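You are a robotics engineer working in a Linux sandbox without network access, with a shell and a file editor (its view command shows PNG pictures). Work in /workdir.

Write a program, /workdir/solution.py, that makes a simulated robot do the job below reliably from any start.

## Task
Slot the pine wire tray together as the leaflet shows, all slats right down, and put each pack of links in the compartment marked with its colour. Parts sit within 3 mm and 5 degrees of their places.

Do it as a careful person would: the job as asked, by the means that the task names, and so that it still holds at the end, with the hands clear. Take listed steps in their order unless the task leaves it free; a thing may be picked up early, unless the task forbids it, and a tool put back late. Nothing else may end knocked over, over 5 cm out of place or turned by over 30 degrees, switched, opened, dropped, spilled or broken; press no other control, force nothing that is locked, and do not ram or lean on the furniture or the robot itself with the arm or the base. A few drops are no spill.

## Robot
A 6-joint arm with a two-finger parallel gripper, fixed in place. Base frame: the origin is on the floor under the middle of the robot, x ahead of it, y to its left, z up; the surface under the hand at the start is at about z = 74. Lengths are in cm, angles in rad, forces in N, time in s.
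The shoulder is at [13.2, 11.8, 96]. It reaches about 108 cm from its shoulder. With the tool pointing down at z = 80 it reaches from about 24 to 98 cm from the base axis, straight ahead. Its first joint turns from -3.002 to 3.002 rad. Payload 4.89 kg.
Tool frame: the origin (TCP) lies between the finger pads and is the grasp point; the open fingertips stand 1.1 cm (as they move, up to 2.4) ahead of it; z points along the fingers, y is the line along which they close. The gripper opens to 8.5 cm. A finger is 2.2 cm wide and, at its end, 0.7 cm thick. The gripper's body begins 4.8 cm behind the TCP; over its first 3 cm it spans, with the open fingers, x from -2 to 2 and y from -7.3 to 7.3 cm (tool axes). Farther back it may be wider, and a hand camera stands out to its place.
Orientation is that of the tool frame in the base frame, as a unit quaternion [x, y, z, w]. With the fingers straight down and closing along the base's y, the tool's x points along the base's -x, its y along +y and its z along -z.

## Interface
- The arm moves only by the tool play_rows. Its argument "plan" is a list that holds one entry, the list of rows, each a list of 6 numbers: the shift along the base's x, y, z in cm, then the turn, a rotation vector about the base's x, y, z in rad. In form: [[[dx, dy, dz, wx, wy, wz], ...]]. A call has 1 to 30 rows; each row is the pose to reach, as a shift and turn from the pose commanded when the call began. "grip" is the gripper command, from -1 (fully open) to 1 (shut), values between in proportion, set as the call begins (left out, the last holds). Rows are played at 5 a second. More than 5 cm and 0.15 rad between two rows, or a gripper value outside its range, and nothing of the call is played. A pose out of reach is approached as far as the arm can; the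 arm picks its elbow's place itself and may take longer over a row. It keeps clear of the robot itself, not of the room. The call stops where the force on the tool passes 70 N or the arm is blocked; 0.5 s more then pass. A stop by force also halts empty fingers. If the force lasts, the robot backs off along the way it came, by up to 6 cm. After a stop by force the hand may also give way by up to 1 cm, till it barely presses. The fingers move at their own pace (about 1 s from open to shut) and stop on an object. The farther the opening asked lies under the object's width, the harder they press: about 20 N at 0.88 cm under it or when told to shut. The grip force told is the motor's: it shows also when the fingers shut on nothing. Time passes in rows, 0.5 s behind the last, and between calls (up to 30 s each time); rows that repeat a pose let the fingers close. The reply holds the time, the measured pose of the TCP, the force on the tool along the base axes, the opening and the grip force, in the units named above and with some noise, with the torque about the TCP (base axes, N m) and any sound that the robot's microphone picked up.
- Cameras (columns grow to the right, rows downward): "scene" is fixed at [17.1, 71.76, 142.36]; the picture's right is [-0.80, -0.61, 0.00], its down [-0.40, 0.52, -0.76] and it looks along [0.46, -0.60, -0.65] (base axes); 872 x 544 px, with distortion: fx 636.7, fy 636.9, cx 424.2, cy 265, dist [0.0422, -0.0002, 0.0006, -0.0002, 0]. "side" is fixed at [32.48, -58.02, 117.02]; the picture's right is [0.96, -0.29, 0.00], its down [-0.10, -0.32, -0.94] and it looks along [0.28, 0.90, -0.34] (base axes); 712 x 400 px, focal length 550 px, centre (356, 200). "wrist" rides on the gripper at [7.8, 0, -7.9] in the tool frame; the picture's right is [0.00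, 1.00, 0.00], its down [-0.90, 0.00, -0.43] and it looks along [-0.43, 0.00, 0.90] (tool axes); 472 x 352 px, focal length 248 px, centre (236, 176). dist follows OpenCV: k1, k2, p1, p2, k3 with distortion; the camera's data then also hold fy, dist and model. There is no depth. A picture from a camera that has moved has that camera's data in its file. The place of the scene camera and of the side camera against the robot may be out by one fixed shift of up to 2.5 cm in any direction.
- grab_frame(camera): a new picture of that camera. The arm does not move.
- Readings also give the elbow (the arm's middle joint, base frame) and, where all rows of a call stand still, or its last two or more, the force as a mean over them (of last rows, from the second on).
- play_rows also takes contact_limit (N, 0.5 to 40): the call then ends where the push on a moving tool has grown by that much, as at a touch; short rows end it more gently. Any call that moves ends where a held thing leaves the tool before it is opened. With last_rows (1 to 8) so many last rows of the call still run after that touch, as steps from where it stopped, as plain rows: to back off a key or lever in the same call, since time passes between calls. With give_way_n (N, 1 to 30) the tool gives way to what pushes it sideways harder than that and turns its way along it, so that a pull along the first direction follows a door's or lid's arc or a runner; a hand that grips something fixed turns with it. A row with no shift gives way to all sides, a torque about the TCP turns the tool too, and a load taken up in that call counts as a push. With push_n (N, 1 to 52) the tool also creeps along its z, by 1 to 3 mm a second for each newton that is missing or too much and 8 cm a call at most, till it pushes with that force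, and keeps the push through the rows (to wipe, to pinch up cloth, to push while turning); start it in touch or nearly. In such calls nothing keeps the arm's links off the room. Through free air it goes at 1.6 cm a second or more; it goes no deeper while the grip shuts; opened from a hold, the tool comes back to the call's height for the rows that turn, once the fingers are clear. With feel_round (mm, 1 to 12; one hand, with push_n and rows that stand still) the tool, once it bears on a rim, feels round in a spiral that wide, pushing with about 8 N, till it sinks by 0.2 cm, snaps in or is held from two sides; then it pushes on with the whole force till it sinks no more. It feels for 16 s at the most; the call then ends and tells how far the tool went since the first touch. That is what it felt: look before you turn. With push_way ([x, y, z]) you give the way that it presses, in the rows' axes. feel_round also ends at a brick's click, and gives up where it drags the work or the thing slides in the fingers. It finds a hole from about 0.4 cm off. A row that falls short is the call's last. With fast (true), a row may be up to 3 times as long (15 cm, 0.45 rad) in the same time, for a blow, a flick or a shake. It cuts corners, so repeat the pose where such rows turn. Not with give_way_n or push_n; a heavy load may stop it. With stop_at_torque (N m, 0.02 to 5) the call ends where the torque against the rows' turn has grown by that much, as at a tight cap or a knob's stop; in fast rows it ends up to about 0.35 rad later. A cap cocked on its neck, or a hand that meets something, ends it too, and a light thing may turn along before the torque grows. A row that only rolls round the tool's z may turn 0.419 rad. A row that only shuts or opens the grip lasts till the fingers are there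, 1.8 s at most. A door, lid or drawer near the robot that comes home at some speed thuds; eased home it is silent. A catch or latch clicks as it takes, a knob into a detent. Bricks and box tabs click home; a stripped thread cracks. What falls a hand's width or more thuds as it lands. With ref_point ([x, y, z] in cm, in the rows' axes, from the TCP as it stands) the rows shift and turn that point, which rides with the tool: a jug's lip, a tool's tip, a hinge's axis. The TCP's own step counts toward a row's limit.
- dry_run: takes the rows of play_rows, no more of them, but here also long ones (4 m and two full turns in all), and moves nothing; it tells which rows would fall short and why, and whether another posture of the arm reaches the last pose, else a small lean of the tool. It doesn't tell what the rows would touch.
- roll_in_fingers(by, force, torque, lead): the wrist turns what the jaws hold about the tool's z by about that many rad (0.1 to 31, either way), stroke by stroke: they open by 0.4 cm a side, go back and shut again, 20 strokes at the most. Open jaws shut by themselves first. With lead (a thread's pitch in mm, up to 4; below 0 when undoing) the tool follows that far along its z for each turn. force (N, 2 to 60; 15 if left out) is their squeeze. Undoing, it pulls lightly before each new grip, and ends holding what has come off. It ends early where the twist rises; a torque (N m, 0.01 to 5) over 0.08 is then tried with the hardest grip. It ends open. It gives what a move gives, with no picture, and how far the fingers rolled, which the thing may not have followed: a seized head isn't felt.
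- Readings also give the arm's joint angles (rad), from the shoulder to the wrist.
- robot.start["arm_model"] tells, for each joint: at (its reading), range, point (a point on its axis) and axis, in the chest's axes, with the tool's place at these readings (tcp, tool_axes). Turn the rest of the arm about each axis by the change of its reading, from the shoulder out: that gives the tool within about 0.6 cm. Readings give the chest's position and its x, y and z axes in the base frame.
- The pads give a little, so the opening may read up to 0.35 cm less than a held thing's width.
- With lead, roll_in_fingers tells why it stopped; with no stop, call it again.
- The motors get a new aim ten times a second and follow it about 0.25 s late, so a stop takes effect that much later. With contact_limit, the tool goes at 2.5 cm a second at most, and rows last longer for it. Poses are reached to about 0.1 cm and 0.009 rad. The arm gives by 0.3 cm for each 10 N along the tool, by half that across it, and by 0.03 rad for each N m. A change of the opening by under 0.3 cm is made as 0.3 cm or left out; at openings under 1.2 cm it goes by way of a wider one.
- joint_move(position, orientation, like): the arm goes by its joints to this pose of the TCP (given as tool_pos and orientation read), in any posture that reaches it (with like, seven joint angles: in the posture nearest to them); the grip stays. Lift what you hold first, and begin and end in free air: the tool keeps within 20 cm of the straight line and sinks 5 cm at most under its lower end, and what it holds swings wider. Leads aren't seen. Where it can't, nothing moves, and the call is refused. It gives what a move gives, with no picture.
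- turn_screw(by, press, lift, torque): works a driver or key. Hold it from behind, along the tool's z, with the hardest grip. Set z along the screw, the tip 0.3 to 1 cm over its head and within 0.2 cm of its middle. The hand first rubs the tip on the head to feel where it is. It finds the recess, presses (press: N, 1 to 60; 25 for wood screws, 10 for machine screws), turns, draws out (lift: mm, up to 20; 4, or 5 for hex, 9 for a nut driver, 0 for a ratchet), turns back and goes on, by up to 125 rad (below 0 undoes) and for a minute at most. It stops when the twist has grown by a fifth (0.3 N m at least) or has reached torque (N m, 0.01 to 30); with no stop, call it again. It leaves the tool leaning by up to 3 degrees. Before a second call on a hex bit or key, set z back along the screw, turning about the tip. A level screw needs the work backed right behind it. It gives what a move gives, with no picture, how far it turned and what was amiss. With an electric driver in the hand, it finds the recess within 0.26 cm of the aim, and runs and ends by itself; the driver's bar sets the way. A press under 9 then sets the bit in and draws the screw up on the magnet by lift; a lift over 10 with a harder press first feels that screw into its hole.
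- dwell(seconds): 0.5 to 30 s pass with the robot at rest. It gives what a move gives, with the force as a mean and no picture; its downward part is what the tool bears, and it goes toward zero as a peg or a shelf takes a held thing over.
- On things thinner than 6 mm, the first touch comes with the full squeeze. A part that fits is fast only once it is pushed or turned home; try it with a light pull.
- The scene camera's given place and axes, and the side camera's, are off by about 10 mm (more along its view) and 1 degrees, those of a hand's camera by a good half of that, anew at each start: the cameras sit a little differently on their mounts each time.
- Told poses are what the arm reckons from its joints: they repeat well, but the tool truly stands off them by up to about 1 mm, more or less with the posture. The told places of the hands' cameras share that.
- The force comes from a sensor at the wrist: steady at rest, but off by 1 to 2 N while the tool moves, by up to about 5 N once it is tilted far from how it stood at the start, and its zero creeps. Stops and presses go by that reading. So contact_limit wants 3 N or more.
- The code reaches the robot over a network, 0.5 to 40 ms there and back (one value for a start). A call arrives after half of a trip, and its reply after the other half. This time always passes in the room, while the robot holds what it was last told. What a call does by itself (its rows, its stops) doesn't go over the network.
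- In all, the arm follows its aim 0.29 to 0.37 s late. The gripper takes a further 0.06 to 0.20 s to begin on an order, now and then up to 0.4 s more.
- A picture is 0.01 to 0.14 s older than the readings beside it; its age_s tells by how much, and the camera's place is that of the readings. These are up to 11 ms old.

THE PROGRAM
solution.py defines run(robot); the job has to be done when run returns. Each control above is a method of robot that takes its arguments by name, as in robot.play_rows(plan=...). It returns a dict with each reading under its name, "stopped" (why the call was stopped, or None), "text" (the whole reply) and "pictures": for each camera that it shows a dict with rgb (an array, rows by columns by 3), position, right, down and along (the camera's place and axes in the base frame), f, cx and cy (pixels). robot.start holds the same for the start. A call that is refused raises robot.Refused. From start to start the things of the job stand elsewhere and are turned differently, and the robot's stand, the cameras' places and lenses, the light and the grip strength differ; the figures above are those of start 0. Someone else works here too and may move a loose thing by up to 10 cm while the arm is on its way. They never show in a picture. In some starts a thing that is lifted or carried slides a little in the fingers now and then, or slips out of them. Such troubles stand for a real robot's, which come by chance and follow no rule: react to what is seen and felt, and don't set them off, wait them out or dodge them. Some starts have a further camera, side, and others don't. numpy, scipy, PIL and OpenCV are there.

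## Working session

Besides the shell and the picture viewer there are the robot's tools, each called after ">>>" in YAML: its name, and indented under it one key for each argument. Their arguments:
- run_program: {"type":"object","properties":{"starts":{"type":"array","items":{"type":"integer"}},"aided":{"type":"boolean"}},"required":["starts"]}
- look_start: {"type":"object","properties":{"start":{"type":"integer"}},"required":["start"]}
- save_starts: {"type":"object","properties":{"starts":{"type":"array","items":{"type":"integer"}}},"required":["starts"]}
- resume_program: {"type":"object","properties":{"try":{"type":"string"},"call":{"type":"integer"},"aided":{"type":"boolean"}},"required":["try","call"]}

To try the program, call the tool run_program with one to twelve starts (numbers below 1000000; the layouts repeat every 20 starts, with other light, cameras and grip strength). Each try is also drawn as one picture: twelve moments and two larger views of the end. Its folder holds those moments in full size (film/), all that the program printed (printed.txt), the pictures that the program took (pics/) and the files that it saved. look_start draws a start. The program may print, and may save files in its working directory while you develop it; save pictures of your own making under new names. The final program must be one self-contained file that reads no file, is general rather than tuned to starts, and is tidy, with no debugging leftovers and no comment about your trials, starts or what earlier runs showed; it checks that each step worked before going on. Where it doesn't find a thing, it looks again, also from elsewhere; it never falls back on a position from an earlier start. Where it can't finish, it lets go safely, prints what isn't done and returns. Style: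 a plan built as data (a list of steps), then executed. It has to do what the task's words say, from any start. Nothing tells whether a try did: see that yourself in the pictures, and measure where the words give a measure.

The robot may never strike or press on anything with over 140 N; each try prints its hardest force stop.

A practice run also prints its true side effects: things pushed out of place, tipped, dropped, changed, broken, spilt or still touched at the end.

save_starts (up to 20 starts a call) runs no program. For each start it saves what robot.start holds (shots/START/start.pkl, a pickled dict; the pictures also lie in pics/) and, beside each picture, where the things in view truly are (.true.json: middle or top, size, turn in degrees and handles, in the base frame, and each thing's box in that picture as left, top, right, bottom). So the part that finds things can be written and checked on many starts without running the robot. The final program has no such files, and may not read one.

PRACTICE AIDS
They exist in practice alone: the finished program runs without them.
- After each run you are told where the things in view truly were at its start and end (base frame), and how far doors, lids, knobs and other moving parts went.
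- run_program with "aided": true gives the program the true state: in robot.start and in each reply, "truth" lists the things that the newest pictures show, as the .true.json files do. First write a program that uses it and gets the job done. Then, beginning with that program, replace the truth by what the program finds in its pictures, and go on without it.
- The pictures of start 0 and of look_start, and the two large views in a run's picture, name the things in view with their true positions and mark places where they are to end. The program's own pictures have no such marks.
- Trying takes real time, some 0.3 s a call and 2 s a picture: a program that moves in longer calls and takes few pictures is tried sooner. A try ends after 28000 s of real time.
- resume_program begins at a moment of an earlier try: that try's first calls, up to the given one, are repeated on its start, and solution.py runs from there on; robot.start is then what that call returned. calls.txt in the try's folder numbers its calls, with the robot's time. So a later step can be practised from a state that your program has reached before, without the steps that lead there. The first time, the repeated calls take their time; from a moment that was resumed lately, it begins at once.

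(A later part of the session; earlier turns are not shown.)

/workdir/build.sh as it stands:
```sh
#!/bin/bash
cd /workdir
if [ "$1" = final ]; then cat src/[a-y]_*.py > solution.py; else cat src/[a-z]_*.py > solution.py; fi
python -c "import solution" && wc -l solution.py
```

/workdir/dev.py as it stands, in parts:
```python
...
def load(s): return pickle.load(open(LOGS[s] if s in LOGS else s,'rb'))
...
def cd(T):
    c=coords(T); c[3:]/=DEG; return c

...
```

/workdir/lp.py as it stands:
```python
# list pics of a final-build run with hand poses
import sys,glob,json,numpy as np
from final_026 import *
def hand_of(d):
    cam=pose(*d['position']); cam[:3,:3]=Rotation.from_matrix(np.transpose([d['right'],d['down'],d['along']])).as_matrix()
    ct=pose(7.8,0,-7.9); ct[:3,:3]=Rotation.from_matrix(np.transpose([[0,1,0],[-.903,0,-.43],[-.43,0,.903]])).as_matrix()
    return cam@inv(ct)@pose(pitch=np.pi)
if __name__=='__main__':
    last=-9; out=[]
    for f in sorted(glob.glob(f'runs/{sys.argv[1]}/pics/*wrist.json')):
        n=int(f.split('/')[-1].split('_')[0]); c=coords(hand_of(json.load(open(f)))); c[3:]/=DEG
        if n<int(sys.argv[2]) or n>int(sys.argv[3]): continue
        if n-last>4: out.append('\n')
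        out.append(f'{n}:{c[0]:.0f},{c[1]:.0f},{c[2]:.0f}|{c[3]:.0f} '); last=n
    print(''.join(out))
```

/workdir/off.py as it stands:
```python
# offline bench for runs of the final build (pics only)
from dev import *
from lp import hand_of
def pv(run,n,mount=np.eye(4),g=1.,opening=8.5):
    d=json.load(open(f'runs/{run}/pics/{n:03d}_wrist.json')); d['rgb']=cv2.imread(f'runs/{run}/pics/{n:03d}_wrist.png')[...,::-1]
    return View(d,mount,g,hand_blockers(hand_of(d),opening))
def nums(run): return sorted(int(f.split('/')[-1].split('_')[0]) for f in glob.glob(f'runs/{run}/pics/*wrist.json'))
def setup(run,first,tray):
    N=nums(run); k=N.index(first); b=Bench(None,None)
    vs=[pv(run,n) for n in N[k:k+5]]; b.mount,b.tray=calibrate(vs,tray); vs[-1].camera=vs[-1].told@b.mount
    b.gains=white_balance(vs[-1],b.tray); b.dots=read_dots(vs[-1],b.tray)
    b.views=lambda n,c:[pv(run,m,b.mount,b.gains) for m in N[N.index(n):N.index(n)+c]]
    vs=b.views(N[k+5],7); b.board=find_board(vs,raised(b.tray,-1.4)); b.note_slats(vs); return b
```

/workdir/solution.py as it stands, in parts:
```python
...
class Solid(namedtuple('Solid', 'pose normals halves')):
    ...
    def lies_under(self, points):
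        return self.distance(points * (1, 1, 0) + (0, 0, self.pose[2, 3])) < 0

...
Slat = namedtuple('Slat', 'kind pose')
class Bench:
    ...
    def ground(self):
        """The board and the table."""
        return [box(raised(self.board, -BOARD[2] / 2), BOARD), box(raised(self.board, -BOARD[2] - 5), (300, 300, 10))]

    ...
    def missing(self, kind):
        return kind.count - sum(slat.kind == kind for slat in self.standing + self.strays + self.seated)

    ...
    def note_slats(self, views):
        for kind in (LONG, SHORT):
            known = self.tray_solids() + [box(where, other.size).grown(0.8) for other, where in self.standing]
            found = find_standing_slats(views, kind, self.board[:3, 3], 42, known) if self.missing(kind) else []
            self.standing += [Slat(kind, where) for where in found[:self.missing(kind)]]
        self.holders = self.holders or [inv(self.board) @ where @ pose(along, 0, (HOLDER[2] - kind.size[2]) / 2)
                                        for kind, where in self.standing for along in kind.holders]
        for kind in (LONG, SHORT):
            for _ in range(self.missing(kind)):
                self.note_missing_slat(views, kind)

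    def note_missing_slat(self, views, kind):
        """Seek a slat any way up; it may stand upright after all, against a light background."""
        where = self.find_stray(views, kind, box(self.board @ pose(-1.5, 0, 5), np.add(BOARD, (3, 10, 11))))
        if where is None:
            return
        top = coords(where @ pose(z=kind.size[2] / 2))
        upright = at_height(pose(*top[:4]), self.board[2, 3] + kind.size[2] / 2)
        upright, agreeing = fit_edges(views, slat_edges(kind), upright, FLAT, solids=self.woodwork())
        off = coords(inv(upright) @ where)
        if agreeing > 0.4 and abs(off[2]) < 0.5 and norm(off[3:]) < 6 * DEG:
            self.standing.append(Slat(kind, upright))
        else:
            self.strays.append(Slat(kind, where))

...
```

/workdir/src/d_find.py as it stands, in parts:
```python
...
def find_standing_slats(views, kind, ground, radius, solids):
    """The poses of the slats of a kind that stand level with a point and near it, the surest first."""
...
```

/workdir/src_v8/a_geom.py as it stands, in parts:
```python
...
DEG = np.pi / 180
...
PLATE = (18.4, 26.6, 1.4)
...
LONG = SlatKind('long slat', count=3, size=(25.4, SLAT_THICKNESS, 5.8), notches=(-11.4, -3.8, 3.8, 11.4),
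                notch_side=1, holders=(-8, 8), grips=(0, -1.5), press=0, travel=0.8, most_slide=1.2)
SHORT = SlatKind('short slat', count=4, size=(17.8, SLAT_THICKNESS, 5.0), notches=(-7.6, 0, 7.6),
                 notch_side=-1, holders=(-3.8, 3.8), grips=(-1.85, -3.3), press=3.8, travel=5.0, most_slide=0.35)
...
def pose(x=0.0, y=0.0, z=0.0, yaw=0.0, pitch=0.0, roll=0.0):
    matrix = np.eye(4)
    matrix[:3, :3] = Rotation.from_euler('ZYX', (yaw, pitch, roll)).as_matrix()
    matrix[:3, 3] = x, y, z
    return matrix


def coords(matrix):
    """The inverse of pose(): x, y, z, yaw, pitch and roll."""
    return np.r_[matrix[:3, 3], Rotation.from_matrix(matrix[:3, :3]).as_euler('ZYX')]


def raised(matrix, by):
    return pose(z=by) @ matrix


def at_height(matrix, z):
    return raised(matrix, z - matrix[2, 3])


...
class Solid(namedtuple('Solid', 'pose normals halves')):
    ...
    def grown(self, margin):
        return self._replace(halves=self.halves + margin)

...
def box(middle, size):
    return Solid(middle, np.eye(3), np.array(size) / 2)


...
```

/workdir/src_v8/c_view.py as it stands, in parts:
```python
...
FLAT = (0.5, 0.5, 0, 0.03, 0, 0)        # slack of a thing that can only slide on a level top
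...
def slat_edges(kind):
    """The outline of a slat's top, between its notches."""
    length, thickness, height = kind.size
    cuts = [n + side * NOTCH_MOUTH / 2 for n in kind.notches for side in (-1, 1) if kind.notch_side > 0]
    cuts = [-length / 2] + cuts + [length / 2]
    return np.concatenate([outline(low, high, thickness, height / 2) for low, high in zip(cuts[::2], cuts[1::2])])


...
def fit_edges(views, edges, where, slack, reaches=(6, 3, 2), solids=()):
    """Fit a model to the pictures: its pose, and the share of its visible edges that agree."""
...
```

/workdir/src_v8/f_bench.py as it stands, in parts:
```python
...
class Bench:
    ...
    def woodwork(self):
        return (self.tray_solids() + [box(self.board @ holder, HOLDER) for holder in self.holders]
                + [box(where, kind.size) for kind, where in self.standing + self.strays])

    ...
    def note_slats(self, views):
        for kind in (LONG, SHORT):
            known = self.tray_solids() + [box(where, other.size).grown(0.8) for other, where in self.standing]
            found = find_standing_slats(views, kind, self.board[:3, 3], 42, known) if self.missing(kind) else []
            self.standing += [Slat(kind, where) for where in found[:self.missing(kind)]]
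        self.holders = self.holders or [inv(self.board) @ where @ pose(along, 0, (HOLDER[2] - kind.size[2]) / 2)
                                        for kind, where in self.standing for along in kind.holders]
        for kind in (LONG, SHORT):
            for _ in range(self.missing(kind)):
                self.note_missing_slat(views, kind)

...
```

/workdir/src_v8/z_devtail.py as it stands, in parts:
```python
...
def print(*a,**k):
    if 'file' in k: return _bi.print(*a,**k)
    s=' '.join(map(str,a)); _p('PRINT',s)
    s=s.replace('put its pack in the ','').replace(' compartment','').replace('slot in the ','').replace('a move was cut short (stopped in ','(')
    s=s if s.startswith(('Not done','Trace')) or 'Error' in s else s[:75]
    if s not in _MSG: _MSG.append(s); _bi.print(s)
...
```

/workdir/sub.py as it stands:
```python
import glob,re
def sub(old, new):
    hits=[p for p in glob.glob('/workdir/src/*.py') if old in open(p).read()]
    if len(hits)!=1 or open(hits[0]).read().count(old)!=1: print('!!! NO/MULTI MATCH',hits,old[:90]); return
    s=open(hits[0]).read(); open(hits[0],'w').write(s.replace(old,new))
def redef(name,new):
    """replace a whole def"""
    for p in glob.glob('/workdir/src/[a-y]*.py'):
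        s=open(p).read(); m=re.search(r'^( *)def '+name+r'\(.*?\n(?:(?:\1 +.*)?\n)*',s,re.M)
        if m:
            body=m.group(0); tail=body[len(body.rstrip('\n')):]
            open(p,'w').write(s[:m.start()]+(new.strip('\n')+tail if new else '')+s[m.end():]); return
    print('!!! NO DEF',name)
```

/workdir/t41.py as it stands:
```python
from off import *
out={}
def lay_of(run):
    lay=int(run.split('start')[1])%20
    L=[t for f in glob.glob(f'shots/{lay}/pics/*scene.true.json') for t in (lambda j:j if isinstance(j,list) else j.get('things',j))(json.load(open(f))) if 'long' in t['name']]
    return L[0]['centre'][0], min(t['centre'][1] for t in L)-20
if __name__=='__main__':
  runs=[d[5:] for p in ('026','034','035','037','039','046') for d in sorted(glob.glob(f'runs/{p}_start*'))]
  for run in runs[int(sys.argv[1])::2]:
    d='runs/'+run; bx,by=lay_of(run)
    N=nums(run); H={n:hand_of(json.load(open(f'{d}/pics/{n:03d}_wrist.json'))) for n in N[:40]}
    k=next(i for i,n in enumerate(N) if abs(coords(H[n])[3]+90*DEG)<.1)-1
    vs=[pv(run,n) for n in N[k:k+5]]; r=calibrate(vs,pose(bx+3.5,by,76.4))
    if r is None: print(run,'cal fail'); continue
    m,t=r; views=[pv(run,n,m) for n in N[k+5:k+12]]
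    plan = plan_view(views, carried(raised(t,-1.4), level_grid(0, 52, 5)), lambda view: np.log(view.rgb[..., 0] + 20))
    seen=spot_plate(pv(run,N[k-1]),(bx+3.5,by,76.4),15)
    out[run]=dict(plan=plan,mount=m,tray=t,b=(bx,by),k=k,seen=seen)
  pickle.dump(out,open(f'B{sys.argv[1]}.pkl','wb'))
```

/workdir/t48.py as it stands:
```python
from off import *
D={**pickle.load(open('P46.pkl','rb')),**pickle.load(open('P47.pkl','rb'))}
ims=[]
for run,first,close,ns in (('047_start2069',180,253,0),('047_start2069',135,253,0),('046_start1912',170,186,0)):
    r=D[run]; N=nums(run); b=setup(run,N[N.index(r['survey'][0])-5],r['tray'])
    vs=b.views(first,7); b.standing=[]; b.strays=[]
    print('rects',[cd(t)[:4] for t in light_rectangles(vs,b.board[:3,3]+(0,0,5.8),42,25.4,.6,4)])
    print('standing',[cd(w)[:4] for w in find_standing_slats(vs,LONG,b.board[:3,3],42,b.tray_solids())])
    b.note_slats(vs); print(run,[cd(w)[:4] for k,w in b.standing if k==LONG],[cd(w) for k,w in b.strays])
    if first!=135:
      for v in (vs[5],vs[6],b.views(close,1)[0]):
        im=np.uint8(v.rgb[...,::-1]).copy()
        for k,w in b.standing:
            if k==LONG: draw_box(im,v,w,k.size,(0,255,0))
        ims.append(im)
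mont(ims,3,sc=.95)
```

View /workdir/v/a.png

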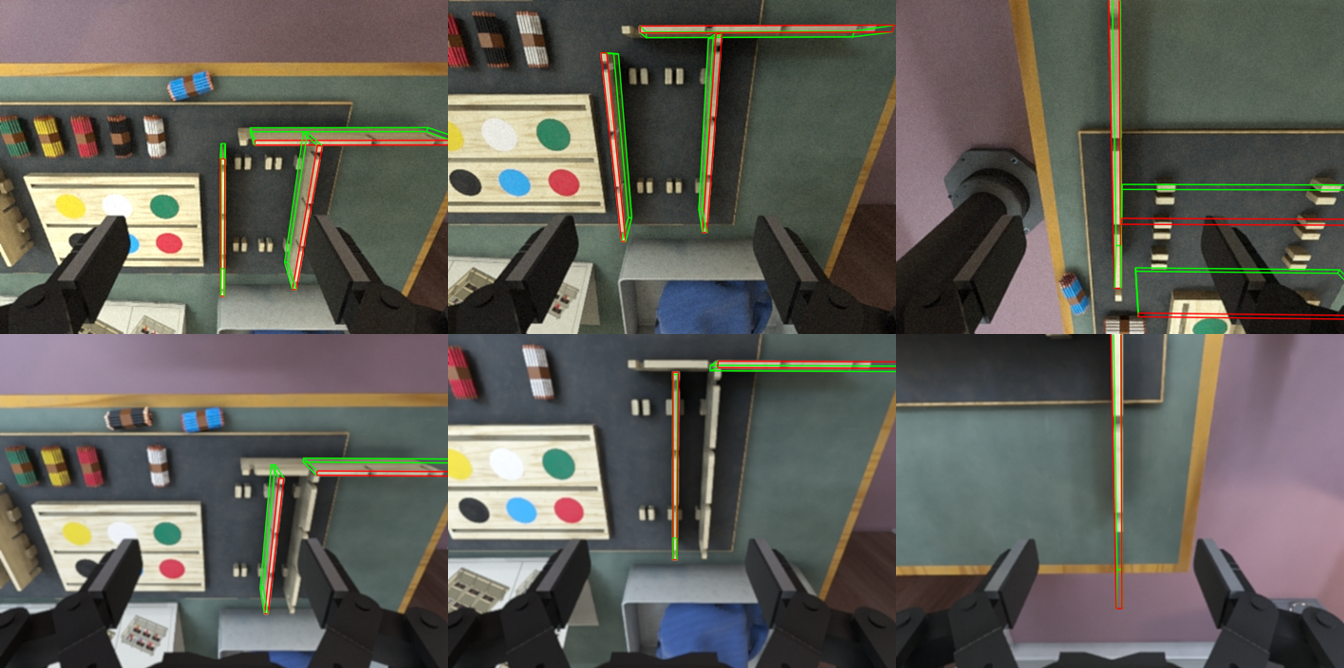

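```bash
cd /workdir && sed -i 's/,42,/,50,/g' t48.py && python - <<'E'
from sub import *
sub("self.board[:3, 3], 42, known)","self.board[:3, 3], 50, known)")
E
python t48.py; cat > t49.py <<'E'
from off import *
from t41 import lay_of
D={**pickle.load(open('P37.pkl','rb')),**pickle.load(open('P46.pkl','rb')),**pickle.load(open('P47.pkl','rb'))}
SH=(0,-1.8,1.8,-7.6,7.6,-9.4,9.4); R=[]
def prof(v,w,solids=()):
    f=[fit_edges([v],slat_edges(LONG),w@pose(s),FLAT,solids=solids) for s in SH]
    return np.array([a for _,a in f]),np.array([(inv(w)@p)[0,3] for p,_ in f])
for run,r in D.items():
    bx,by=lay_of(run)
    for n in nums(run):
        h=coords(hand_of(json.load(open(f'runs/{run}/pics/{n:03d}_wrist.json'))))
        for y in (20,24.5,29):
            if abs(h[2]-88.9)<.3 and abs(h[1]-by-y)<.4 and abs(h[3])<.05 and -6.5<h[0]-bx<.4:
                a,e=prof(pv(run,n,r['mount'],r['gains']),pose(bx,by+y,77.9)); R.append(np.r_[a,e[0]])
R=np.array(R); print(len(R),'true',R[:,0].min(),R[:,0].mean(),'margin min',(R[:,:1]-R[:,1:-1]).min(0),'mean',(R[:,:1]-R[:,1:-1]).mean(0),'err',abs(R[:,-1]).max())
r=D['047_start2069']; print(prof(pv('047_start2069',253,r['mount'],r['gains']),pose(56.77,49.76,77.9,-90*DEG)))
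r=D['046_start1912']; print(prof(pv('046_start1912',186,r['mount'],r['gains']),pose(67.06,62.7,77.9,89.4*DEG)))
E
python t49.py
```

```text
rects [array([ 56.77,  48.01,  80.8 , -90.  ]), array([71.57, 33.01, 80.8 ,  0.  ]), array([ 78.57,  14.21,  80.8 , -90.  ]), array([67.77, 45.01, 80.8 ,  0.  ])]
standing [array([71.61, 33.05, 77.9 , -0.29]), array([ 56.77,  47.91,  77.9 , -89.87])]
047_start2069 [array([71.61, 33.05, 77.9 , -0.29]), array([ 56.77,  47.91,  77.9 , -89.87]), array([69.88, 45.02, 77.9 ,  0.  ])] []
rects [array([ 56.77,  48.01,  80.8 , -90.  ]), array([70.37, 40.41, 80.8 ,  0.  ]), array([67.77, 45.01, 80.8 ,  0.  ]), array([ 78.57,  18.01,  80.8 , -90.  ])]
standing [array([70.3 , 40.53, 77.9 , -0.03]), array([ 56.77,  47.91,  77.9 , -89.84])]
047_start2069 [array([70.3 , 40.53, 77.9 , -0.03]), array([ 56.77,  47.91,  77.9 , -89.84])] [array([70.08, 44.9 , 78.7 ,  0.43,  2.41,  0.  ])]
rects [array([66.91, 53.26, 80.8 , 89.  ]), array([80.35, 45.44, 80.8 ,  0.  ]), array([77.95, 50.04, 80.8 ,  0.  ]), array([83.35, -0.76, 80.8 ,  0.  ])]
standing [array([80.32, 45.5 , 77.9 , -0.19]), array([66.96, 53.21, 77.9 , 89.4 ])]
046_start1912 [array([80.32, 45.5 , 77.9 , -0.19]), array([66.96, 53.21, 77.9 , 89.4 ])] [array([80.29, 49.75, 79.12,  0.27,  1.3 , -0.17])]
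96 true 0.693069306930693 0.94241423945919 margin min [ 0.   -0.07  0.01 -0.18  0.05 -0.13] mean [0.17 0.2  0.08 0.06 0.23 0.19] err 0.1876827723194623
(array([0.81, 0.8 , 0.94, 0.75, 0.76, 0.79, 0.87]), array([-0.36, -2.14,  1.85, -7.69,  7.32, -9.73,  9.44]))
(array([0.63, 0.69, 0.51, 0.71, 0.55, 0.94, 0.41]), array([-0.05, -1.94,  1.8 , -7.65,  7.56, -9.54,  8.99]))
```

```bash
cd /workdir && cat > t50.py <<'E'
from off import *
cv2.setNumThreads(1)
D={**pickle.load(open('B0.pkl','rb')),**pickle.load(open('B1.pkl','rb')),**pickle.load(open('P47.pkl','rb'))}
from t41 import lay_of
cnt=0
for run in sorted(D)[int(sys.argv[1])::2]:
    if run[:3] in ('026','034','035'): continue
    r=D[run]; bx,by=lay_of(run); N=nums(run)
    H=[coords(hand_of(json.load(open(f'runs/{run}/pics/{n:03d}_wrist.json')))) for n in N]
    S=[i for i in range(len(N)-6) if norm(H[i][:3]-(bx+7.5,by+4,100.4))<4 and norm(H[i+6][:3]-(bx-2.5,by+24,100.4))<4]
    for i in S[:5]:
        vs=[pv(run,n,r['mount']) for n in N[i:i+7]]; res={}
        for rad in (42,50):
            known=[box(raised(r['tray'],-.7),PLATE)]; res[rad]=[]
            for kind in (LONG,SHORT):
                f=find_standing_slats(vs,kind,(bx,by,75),rad,known)
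                known=known+[box(w,kind.size).grown(.8) for w in f]
                res[rad]+=[(kind.name[0],w[0,3]-bx,w[1,3]-by) for w in f]
        dif=lambda A,B:[(a[0],round(float(a[1]),1),round(float(a[2]),1)) for a in A if not any(a[0]==b[0] and np.hypot(a[1]-b[1],a[2]-b[2])<.3 for b in B)]
        cnt+=1
        if dif(res[42],res[50]) or dif(res[50],res[42]) or (i==S[0] and len(res[50])!=7): print(run,N[i],len(res[50]),'old',dif(res[42],res[50]),'new',dif(res[50],res[42]),flush=True)
print('surveys',cnt)
E
export OMP_NUM_THREADS=1; (python t50.py 0 > o1.txt 2>&1 & python t50.py 1 > o2.txt 2>&1; wait); cat o1.txt o2.txt
```

```text
Still running in the background as job /tmp/bash_jobs.1000/41265432f3eb (pid 8821).
```

```bash
cd /workdir && cat o1.txt o2.txt
```

```text
039_start1449 26 8 old [] new []
surveys 65
046_start1912 170 6 old [('l', -12.4, 41.7)] new [('l', -12.5, 32.2)]
047_start2069 135 6 old [('l', -1.7, 29.0)] new [('l', -12.7, 31.9)]
047_start2069 180 6 old [] new [('l', -12.7, 31.9)]
surveys 57
```

```bash
cd /workdir && cat > t51.py <<'E'
from off import *
from t41 import lay_of
D={**pickle.load(open('B0.pkl','rb')),**pickle.load(open('B1.pkl','rb'))}
run='039_start1449'; r=D[run]; bx,by=lay_of(run); N=nums(run); i=N.index(26)
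vs=[pv(run,n,r['mount']) for n in N[i:i+7]]; known=[box(raised(r['tray'],-.7),PLATE)]
for kind in (LONG,SHORT):
    f=find_standing_slats(vs,kind,(bx,by,75),50,known)
    for w in f: print(kind.name,cd(w)[:4]-(bx,by,0,0),fit_edges(vs,slat_edges(kind),w,FLAT,(2,),known)[1])
    known=known+[box(w,kind.size).grown(.8) for w in f]
D={**pickle.load(open('P46.pkl','rb')),**pickle.load(open('P47.pkl','rb'))}
for run,first in (('047_start2069',135),('046_start1912',170)):
    r=D[run]; N=nums(run); b=setup(run,N[N.index(r['survey'][0])-5],r['tray'])
    vs=b.views(first,7); b.standing=[]; b.strays=[]; b.note_slats(vs); kind,where=b.strays.pop()
    top = coords(where @ pose(z=kind.size[2] / 2))
    upright = at_height(pose(*top[:4]), b.board[2, 3] + kind.size[2] / 2)
    upright, agreeing = fit_edges(vs, slat_edges(kind), upright, FLAT, solids=b.woodwork()); print(cd(where),cd(upright),agreeing)
E
python t51.py
```

```text
long slat [-0.05 24.51 77.9  -0.03] 0.9873417721518988
long slat [-0.05 29.   77.9  -0.03] 0.9765625
long slat [-0.07 20.02 77.9  -0.05] 0.9610894941634242
short slat [ -0.12 -17.94  77.5   -0.14] 1.0
short slat [ -0.12 -25.93  77.5   -0.13] 1.0
short slat [ -0.13 -29.93  77.5   -0.14] 1.0
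short slat [ -0.11 -21.93  77.5   -0.13] 0.9968354430379747
short slat [ 21.14 -21.26  77.5   86.78] 0.6206896551724138
[70.08 44.9  78.7   0.43  2.41  0.  ] [69.91 45.04 77.9   0.04  0.    0.  ] 1.0
[80.29 49.75 79.12  0.27  1.3  -0.17] [80.04 49.99 77.9  -0.12  0.    0.  ] 0.9711815561959655
```

```bash
cd /workdir && python - <<'E'
from sub import *
sub("""            self.standing += [Slat(kind, where) for where in found[:self.missing(kind)]]
""","""            on_board = [where for where in found if self.ground()[0].lies_under(where[:3, 3])]
            self.standing += [Slat(kind, where) for where in on_board[:self.missing(kind)]]
""")
sub("if agreeing > 0.4 and abs(off[2]) < 0.5 and norm(off[3:]) < 6 * DEG:","if agreeing > (0.4 if abs(off[2]) < 0.5 else 0.8) and norm(off[3:]) < 6 * DEG:")
E
python t48.py | grep start; ./build.sh final; awk 'length>120' solution.py | wc -l; grep -nE "truth|open\(|pickle|DROP" solution.py; diff final_047.py solution.py; cp solution.py final_048.py; rm -rf src_v9; cp -r src src_v9
```

```text
047_start2069 [array([71.61, 33.05, 77.9 , -0.29]), array([ 56.77,  47.91,  77.9 , -89.87]), array([69.88, 45.02, 77.9 ,  0.  ])] []
047_start2069 [array([70.3 , 40.53, 77.9 , -0.03]), array([ 56.77,  47.91,  77.9 , -89.84]), array([69.91, 45.04, 77.9 ,  0.04])] []
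046_start1912 [array([80.32, 45.5 , 77.9 , -0.19]), array([66.96, 53.21, 77.9 , 89.4 ]), array([80.04, 49.99, 77.9 , -0.12])] []
1696 solution.py
0
936,937c936,938
<             found = find_standing_slats(views, kind, self.board[:3, 3], 42, known) if self.missing(kind) else []
<             self.standing += [Slat(kind, where) for where in found[:self.missing(kind)]]
---
>             found = find_standing_slats(views, kind, self.board[:3, 3], 50, known) if self.missing(kind) else []
>             on_board = [where for where in found if self.ground()[0].lies_under(where[:3, 3])]
>             self.standing += [Slat(kind, where) for where in on_board[:self.missing(kind)]]
953c954
<         if agreeing > 0.4 and abs(off[2]) < 0.5 and norm(off[3:]) < 6 * DEG:
---
>         if agreeing > (0.4 if abs(off[2]) < 0.5 else 0.8) and norm(off[3:]) < 6 * DEG:
```

>>> run_program:
  starts: [2069,1912,1588,1537]

```text
start 2069: the program ran to its end; ended at 842 s after 439 calls; force stops 0; side effects: none; picture: runs/048_start2069/film.png
truly, at the start (base frame, cm): long notched slat middle [69.5, 36.0, 77.9], turned 0.0 degrees; long notched slat middle [69.5, 40.5, 77.9], turned 0.0 degrees; long notched slat middle [69.5, 45.0, 77.9], turned 0.0 degrees; short notched slat middle [69.5, -2.0, 77.5], turned -90.0 degrees; short notched slat middle [69.5, -6.0, 77.5], turned -90.0 degrees; short notched slat middle [69.5, -10.0, 77.5], turned -90.0 degrees; short notched slat middle [69.5, -14.0, 77.5], turned -90.0 degrees; red link pack middle [57.5, 13.5, 76.1], turned 0.0 degrees; blue link pack middle [50.8, 28.8, 75.1], turned -75.0 degrees; black link pack middle [57.5, 18.5, 76.1], turned 0.0 degrees; green link pack middle [57.5, 3.5, 76.1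], turned 0.0 degrees; white link pack middle [57.5, 23.5, 76.1], turned 0.0 degrees; yellow link pack middle [57.5, 8.5, 76.1], turned 0.0 degrees; tray kit board middle [69.5, 16.0, 75.3], turned -90.0 degrees; grooved pine floor middle [73.0, 16.0, 75.7], turned -90.0 degrees
truly, at the end (base frame, cm): long notched slat middle [80.7, 16.1, 78.5], turned -90.0 degrees; long notched slat middle [73.1, 16.1, 78.5], turned 90.0 degrees; long notched slat middle [65.5, 16.0, 78.5], turned -90.0 degrees; short notched slat middle [73.1, 27.5, 78.9], turned -90.0 degrees; short notched slat middle [73.2, 4.6, 78.9], turned -90.0 degrees; short notched slat middle [73.1, 19.9, 78.9], turned -90.0 degrees; short notched slat middle [73.2, 12.3, 78.9], turned -90.0 degrees; red link pack middle [76.9, 23.7, 77.5], turned 90.0 degrees; blue link pack middle [77.0, 16.1, 77.5], turned -90.0 degrees; black link pack middle [76.9, 8.4, 77.5], turned 90.0 degrees; green link pack middle [69.4, 23.7, 77.5], turned -90.0 degrees; white link pack middle [69.3, 16.0, 77.5], turned -90.0 degrees; yellow link pack middle [69.5, 8.4, 77.5], turned -90.0 degrees; tray kit board middle [69.5, 16.0, 75.3], turned -90.0 degrees; grooved pine floor middle [73.1, 16.0, 75.7], turned -90.0 degrees
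The tray is slotted together and stocked.

start 1912: the program ran to its end; ended at 1089 s after 574 calls; force stops 0; side effects: none; picture: runs/048_start1912/film.png
truly, at the start (base frame, cm): long notched slat middle [79.5, 41.0, 77.9], turned 0.0 degrees; long notched slat middle [79.5, 45.5, 77.9], turned 0.0 degrees; long notched slat middle [79.5, 50.0, 77.9], turned 0.0 degrees; short notched slat middle [79.5, 3.0, 77.5], turned -90.0 degrees; short notched slat middle [79.5, -1.0, 77.5], turned -90.0 degrees; short notched slat middle [79.5, -5.0, 77.5], turned -90.0 degrees; short notched slat middle [79.5, -9.0, 77.5], turned -90.0 degrees; red link pack middle [67.5, 18.5, 76.1], turned 0.0 degrees; blue link pack middle [61.2, 35.2, 75.1], turned 100.0 degrees; black link pack middle [61.0, 25.0, 75.1], turned -84.0 degrees; green link pack middle [67.5, 8.5, 76.1], turned 0.0 degrees; white link pack middle [67.5, 28.5, 76.1], turned 0.0 degrees; yellow link pack middle [67.5, 13.5, 76.1], turned 0.0 degrees
truly, at the end (base frame, cm): long notched slat middle [90.7, 21.0, 78.5], turned -90.0 degrees; long notched slat middle [83.1, 21.0, 78.5], turned 90.0 degrees; long notched slat middle [75.5, 21.0, 78.5], turned -90.0 degrees; short notched slat middle [83.1, 32.4, 78.9], turned -90.0 degrees; short notched slat middle [83.2, 9.6, 78.9], turned -90.0 degrees; short notched slat middle [83.1, 24.8, 78.9], turned -90.0 degrees; short notched slat middle [83.1, 17.2, 78.9], turned -90.0 degrees; red link pack middle [86.9, 28.6, 77.5], turned 90.0 degrees; blue link pack middle [86.9, 21.0, 77.5], turned -90.0 degrees; black link pack middle [87.0, 13.4, 77.5], turned -90.0 degrees; green link pack middle [79.4, 28.7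, 77.5], turned -90.0 degrees; white link pack middle [79.4, 21.1, 77.5], turned -90.0 degrees; yellow link pack middle [79.4, 13.5, 77.5], turned -90.0 degrees; tray kit board middle [79.5, 21.0, 75.3], turned -90.0 degrees; grooved pine floor middle [83.1, 21.0, 75.7], turned -90.0 degrees; wire tray leaflet middle [107.7, 7.4, 87.3], turned -89.0 degrees
slot in the right inner short slat: the short slat has slid in the fingers
put its pack in the near right compartment: the yellow pack has moved
The tray is slotted together and stocked.

start 1588: the program ran to its end; ended at 1105 s after 584 calls; force stops 0; side effects: none; picture: runs/048_start1588/film.png
truly, at the start (base frame, cm): long notched slat middle [84.5, 46.0, 77.9], turned 0.0 degrees; long notched slat middle [84.5, 50.5, 77.9], turned 0.0 degrees; long notched slat middle [84.5, 55.0, 77.9], turned 0.0 degrees; short notched slat middle [84.5, 8.0, 77.5], turned -90.0 degrees; short notched slat middle [84.5, 4.0, 77.5], turned -90.0 degrees; short notched slat middle [84.5, 0.0, 77.5], turned -90.0 degrees; short notched slat middle [84.5, -4.0, 77.5], turned -90.0 degrees; red link pack middle [72.5, 23.5, 76.1], turned 0.0 degrees; blue link pack middle [70.5, 41.1, 76.1], turned 75.0 degrees; black link pack middle [72.5, 28.5, 76.1], turned 0.0 degrees; green link pack middle [72.5, 13.5, 76.1], turned 0.0 degrees; white link pack middle [72.5, 33.5, 76.1], turned 0.0 degrees; yellow link pack middle [65.1, 20.3, 75.1], turned -106.0 degrees; tray kit board middle [84.5, 26.0, 75.3], turned -90.0 degrees
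truly, at the end (base frame, cm): long notched slat middle [95.6, 26.1, 78.5], turned 90.0 degrees; long notched slat middle [88.0, 26.1, 78.5], turned 90.0 degrees; long notched slat middle [80.5, 26.0, 78.5], turned -90.0 degrees; short notched slat middle [88.0, 37.5, 78.9], turned -90.0 degrees; short notched slat middle [88.1, 14.7, 78.9], turned -90.0 degrees; short notched slat middle [88.1, 22.2, 78.9], turned -90.0 degrees; short notched slat middle [88.0, 29.9, 78.9], turned -90.0 degrees; red link pack middle [91.9, 33.5, 77.5], turned 92.0 degrees; blue link pack middle [91.8, 26.0, 77.5], turned 91.0 degrees; black link pack middle [92.0, 18.4, 77.5], turned -90.0 degrees; green link pack middle [84.2, 33.6, 77.5], turned -89.0 degrees; white link pack middle [84.3, 26.0, 77.5], turned -90.0 degrees; yellow link pack middle [84.2, 18.5, 77.5], turned -90.0 degrees; tray kit board middle [84.5, 26.0, 75.3], turned -90.0 degrees; grooved pine floor middle [88.0, 26.0, 75.7], turned -90.0 degrees
slot in the left inner short slat: a move was cut short (stopped in row 9: the held thing left the tool; the commanded pose is now the measured one)
slot in the right inner short slat: a move was cut short (stopped in row 5: the force on the tool changed by as much as was asked; the commanded pose now lies on the row's line, as far along as the tool got)
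put its pack in the far right compartment: the black pack has moved
The tray is slotted together and stocked.

start 1537: the program ran to its end; ended at 1160 s after 611 calls; force stops 0; side effects: none; picture: runs/048_start1537/film.png
truly, at the start (base frame, cm): long notched slat middle [64.5, 36.0, 77.9], turned 0.0 degrees; long notched slat middle [64.5, 40.5, 77.9], turned 0.0 degrees; long notched slat middle [64.5, 45.0, 77.9], turned 0.0 degrees; short notched slat middle [64.5, -2.0, 77.5], turned -90.0 degrees; short notched slat middle [64.5, -6.0, 77.5], turned -90.0 degrees; short notched slat middle [64.5, -10.0, 77.5], turned -90.0 degrees; short notched slat middle [64.5, -14.0, 77.5], turned -90.0 degrees; red link pack middle [52.5, 13.5, 76.1], turned 0.0 degrees; blue link pack middle [52.5, 28.5, 76.1], turned 0.0 degrees; black link pack middle [45.8, 21.9, 75.1], turned 110.0 degrees; green link pack middle [52.5, 3.5, 76.1], turned 0.0 degrees; white link pack middle [52.5, 23.5, 76.1], turned 0.0 degrees; yellow link pack middle [52.5, 8.5, 76.1], turned 0.0 degrees; tray kit board middle [64.5, 16.0, 75.3], turned -90.0 degrees; grooved pine floor middle [68.0, 16.0, 75.7], turned -90.0 degrees
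truly, at the end (base frame, cm): long notched slat middle [75.6, 16.0, 78.5], turned -90.0 degrees; long notched slat middle [68.0, 16.0, 78.5], turned -90.0 degrees; long notched slat middle [60.4, 16.0, 78.5], turned 90.0 degrees; short notched slat middle [68.0, 27.4, 78.9], turned -90.0 degrees; short notched slat middle [68.0, 4.6, 78.9], turned -90.0 degrees; short notched slat middle [68.0, 12.2, 78.9], turned -90.0 degrees; short notched slat middle [68.0, 19.8, 78.9], turned -90.0 degrees; red link pack middle [71.9, 23.6, 77.5], turned -90.0 degrees; blue link pack middle [71.9, 16.1, 77.5], turned -89.0 degrees; black link pack middle [72.0, 8.4, 77.5], turned 90.0 degrees; green link pack middle [64.3, 23.7, 77.5], turned -90.0 degrees; white link pack middle [64.2, 16.1, 77.5], turned -90.0 degrees; yellow link pack middle [64.2, 8.5, 77.5], turned -90.0 degrees; tray kit board middle [64.5, 16.0, 75.3], turned -90.0 degrees; grooved pine floor middle [68.0, 16.0, 75.7], turned -90.0 degrees
slot in the left inner short slat: a move was cut short (stopped in row 15: the held thing left the tool; the commanded pose is now the measured one)
put its pack in the near middle compartment: a move was cut short (stopped in row 7: the held thing left the tool; the commanded pose is now the measured one)
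The tray is slotted together and stocked.
```

```bash
cd /workdir && cmp solution.py final_048.py && echo same && ls -d runs/04[89]* runs/05* 2>/dev/null
```

```text
same
runs/048_start1537
runs/048_start1588
runs/048_start1912
runs/048_start2069
```

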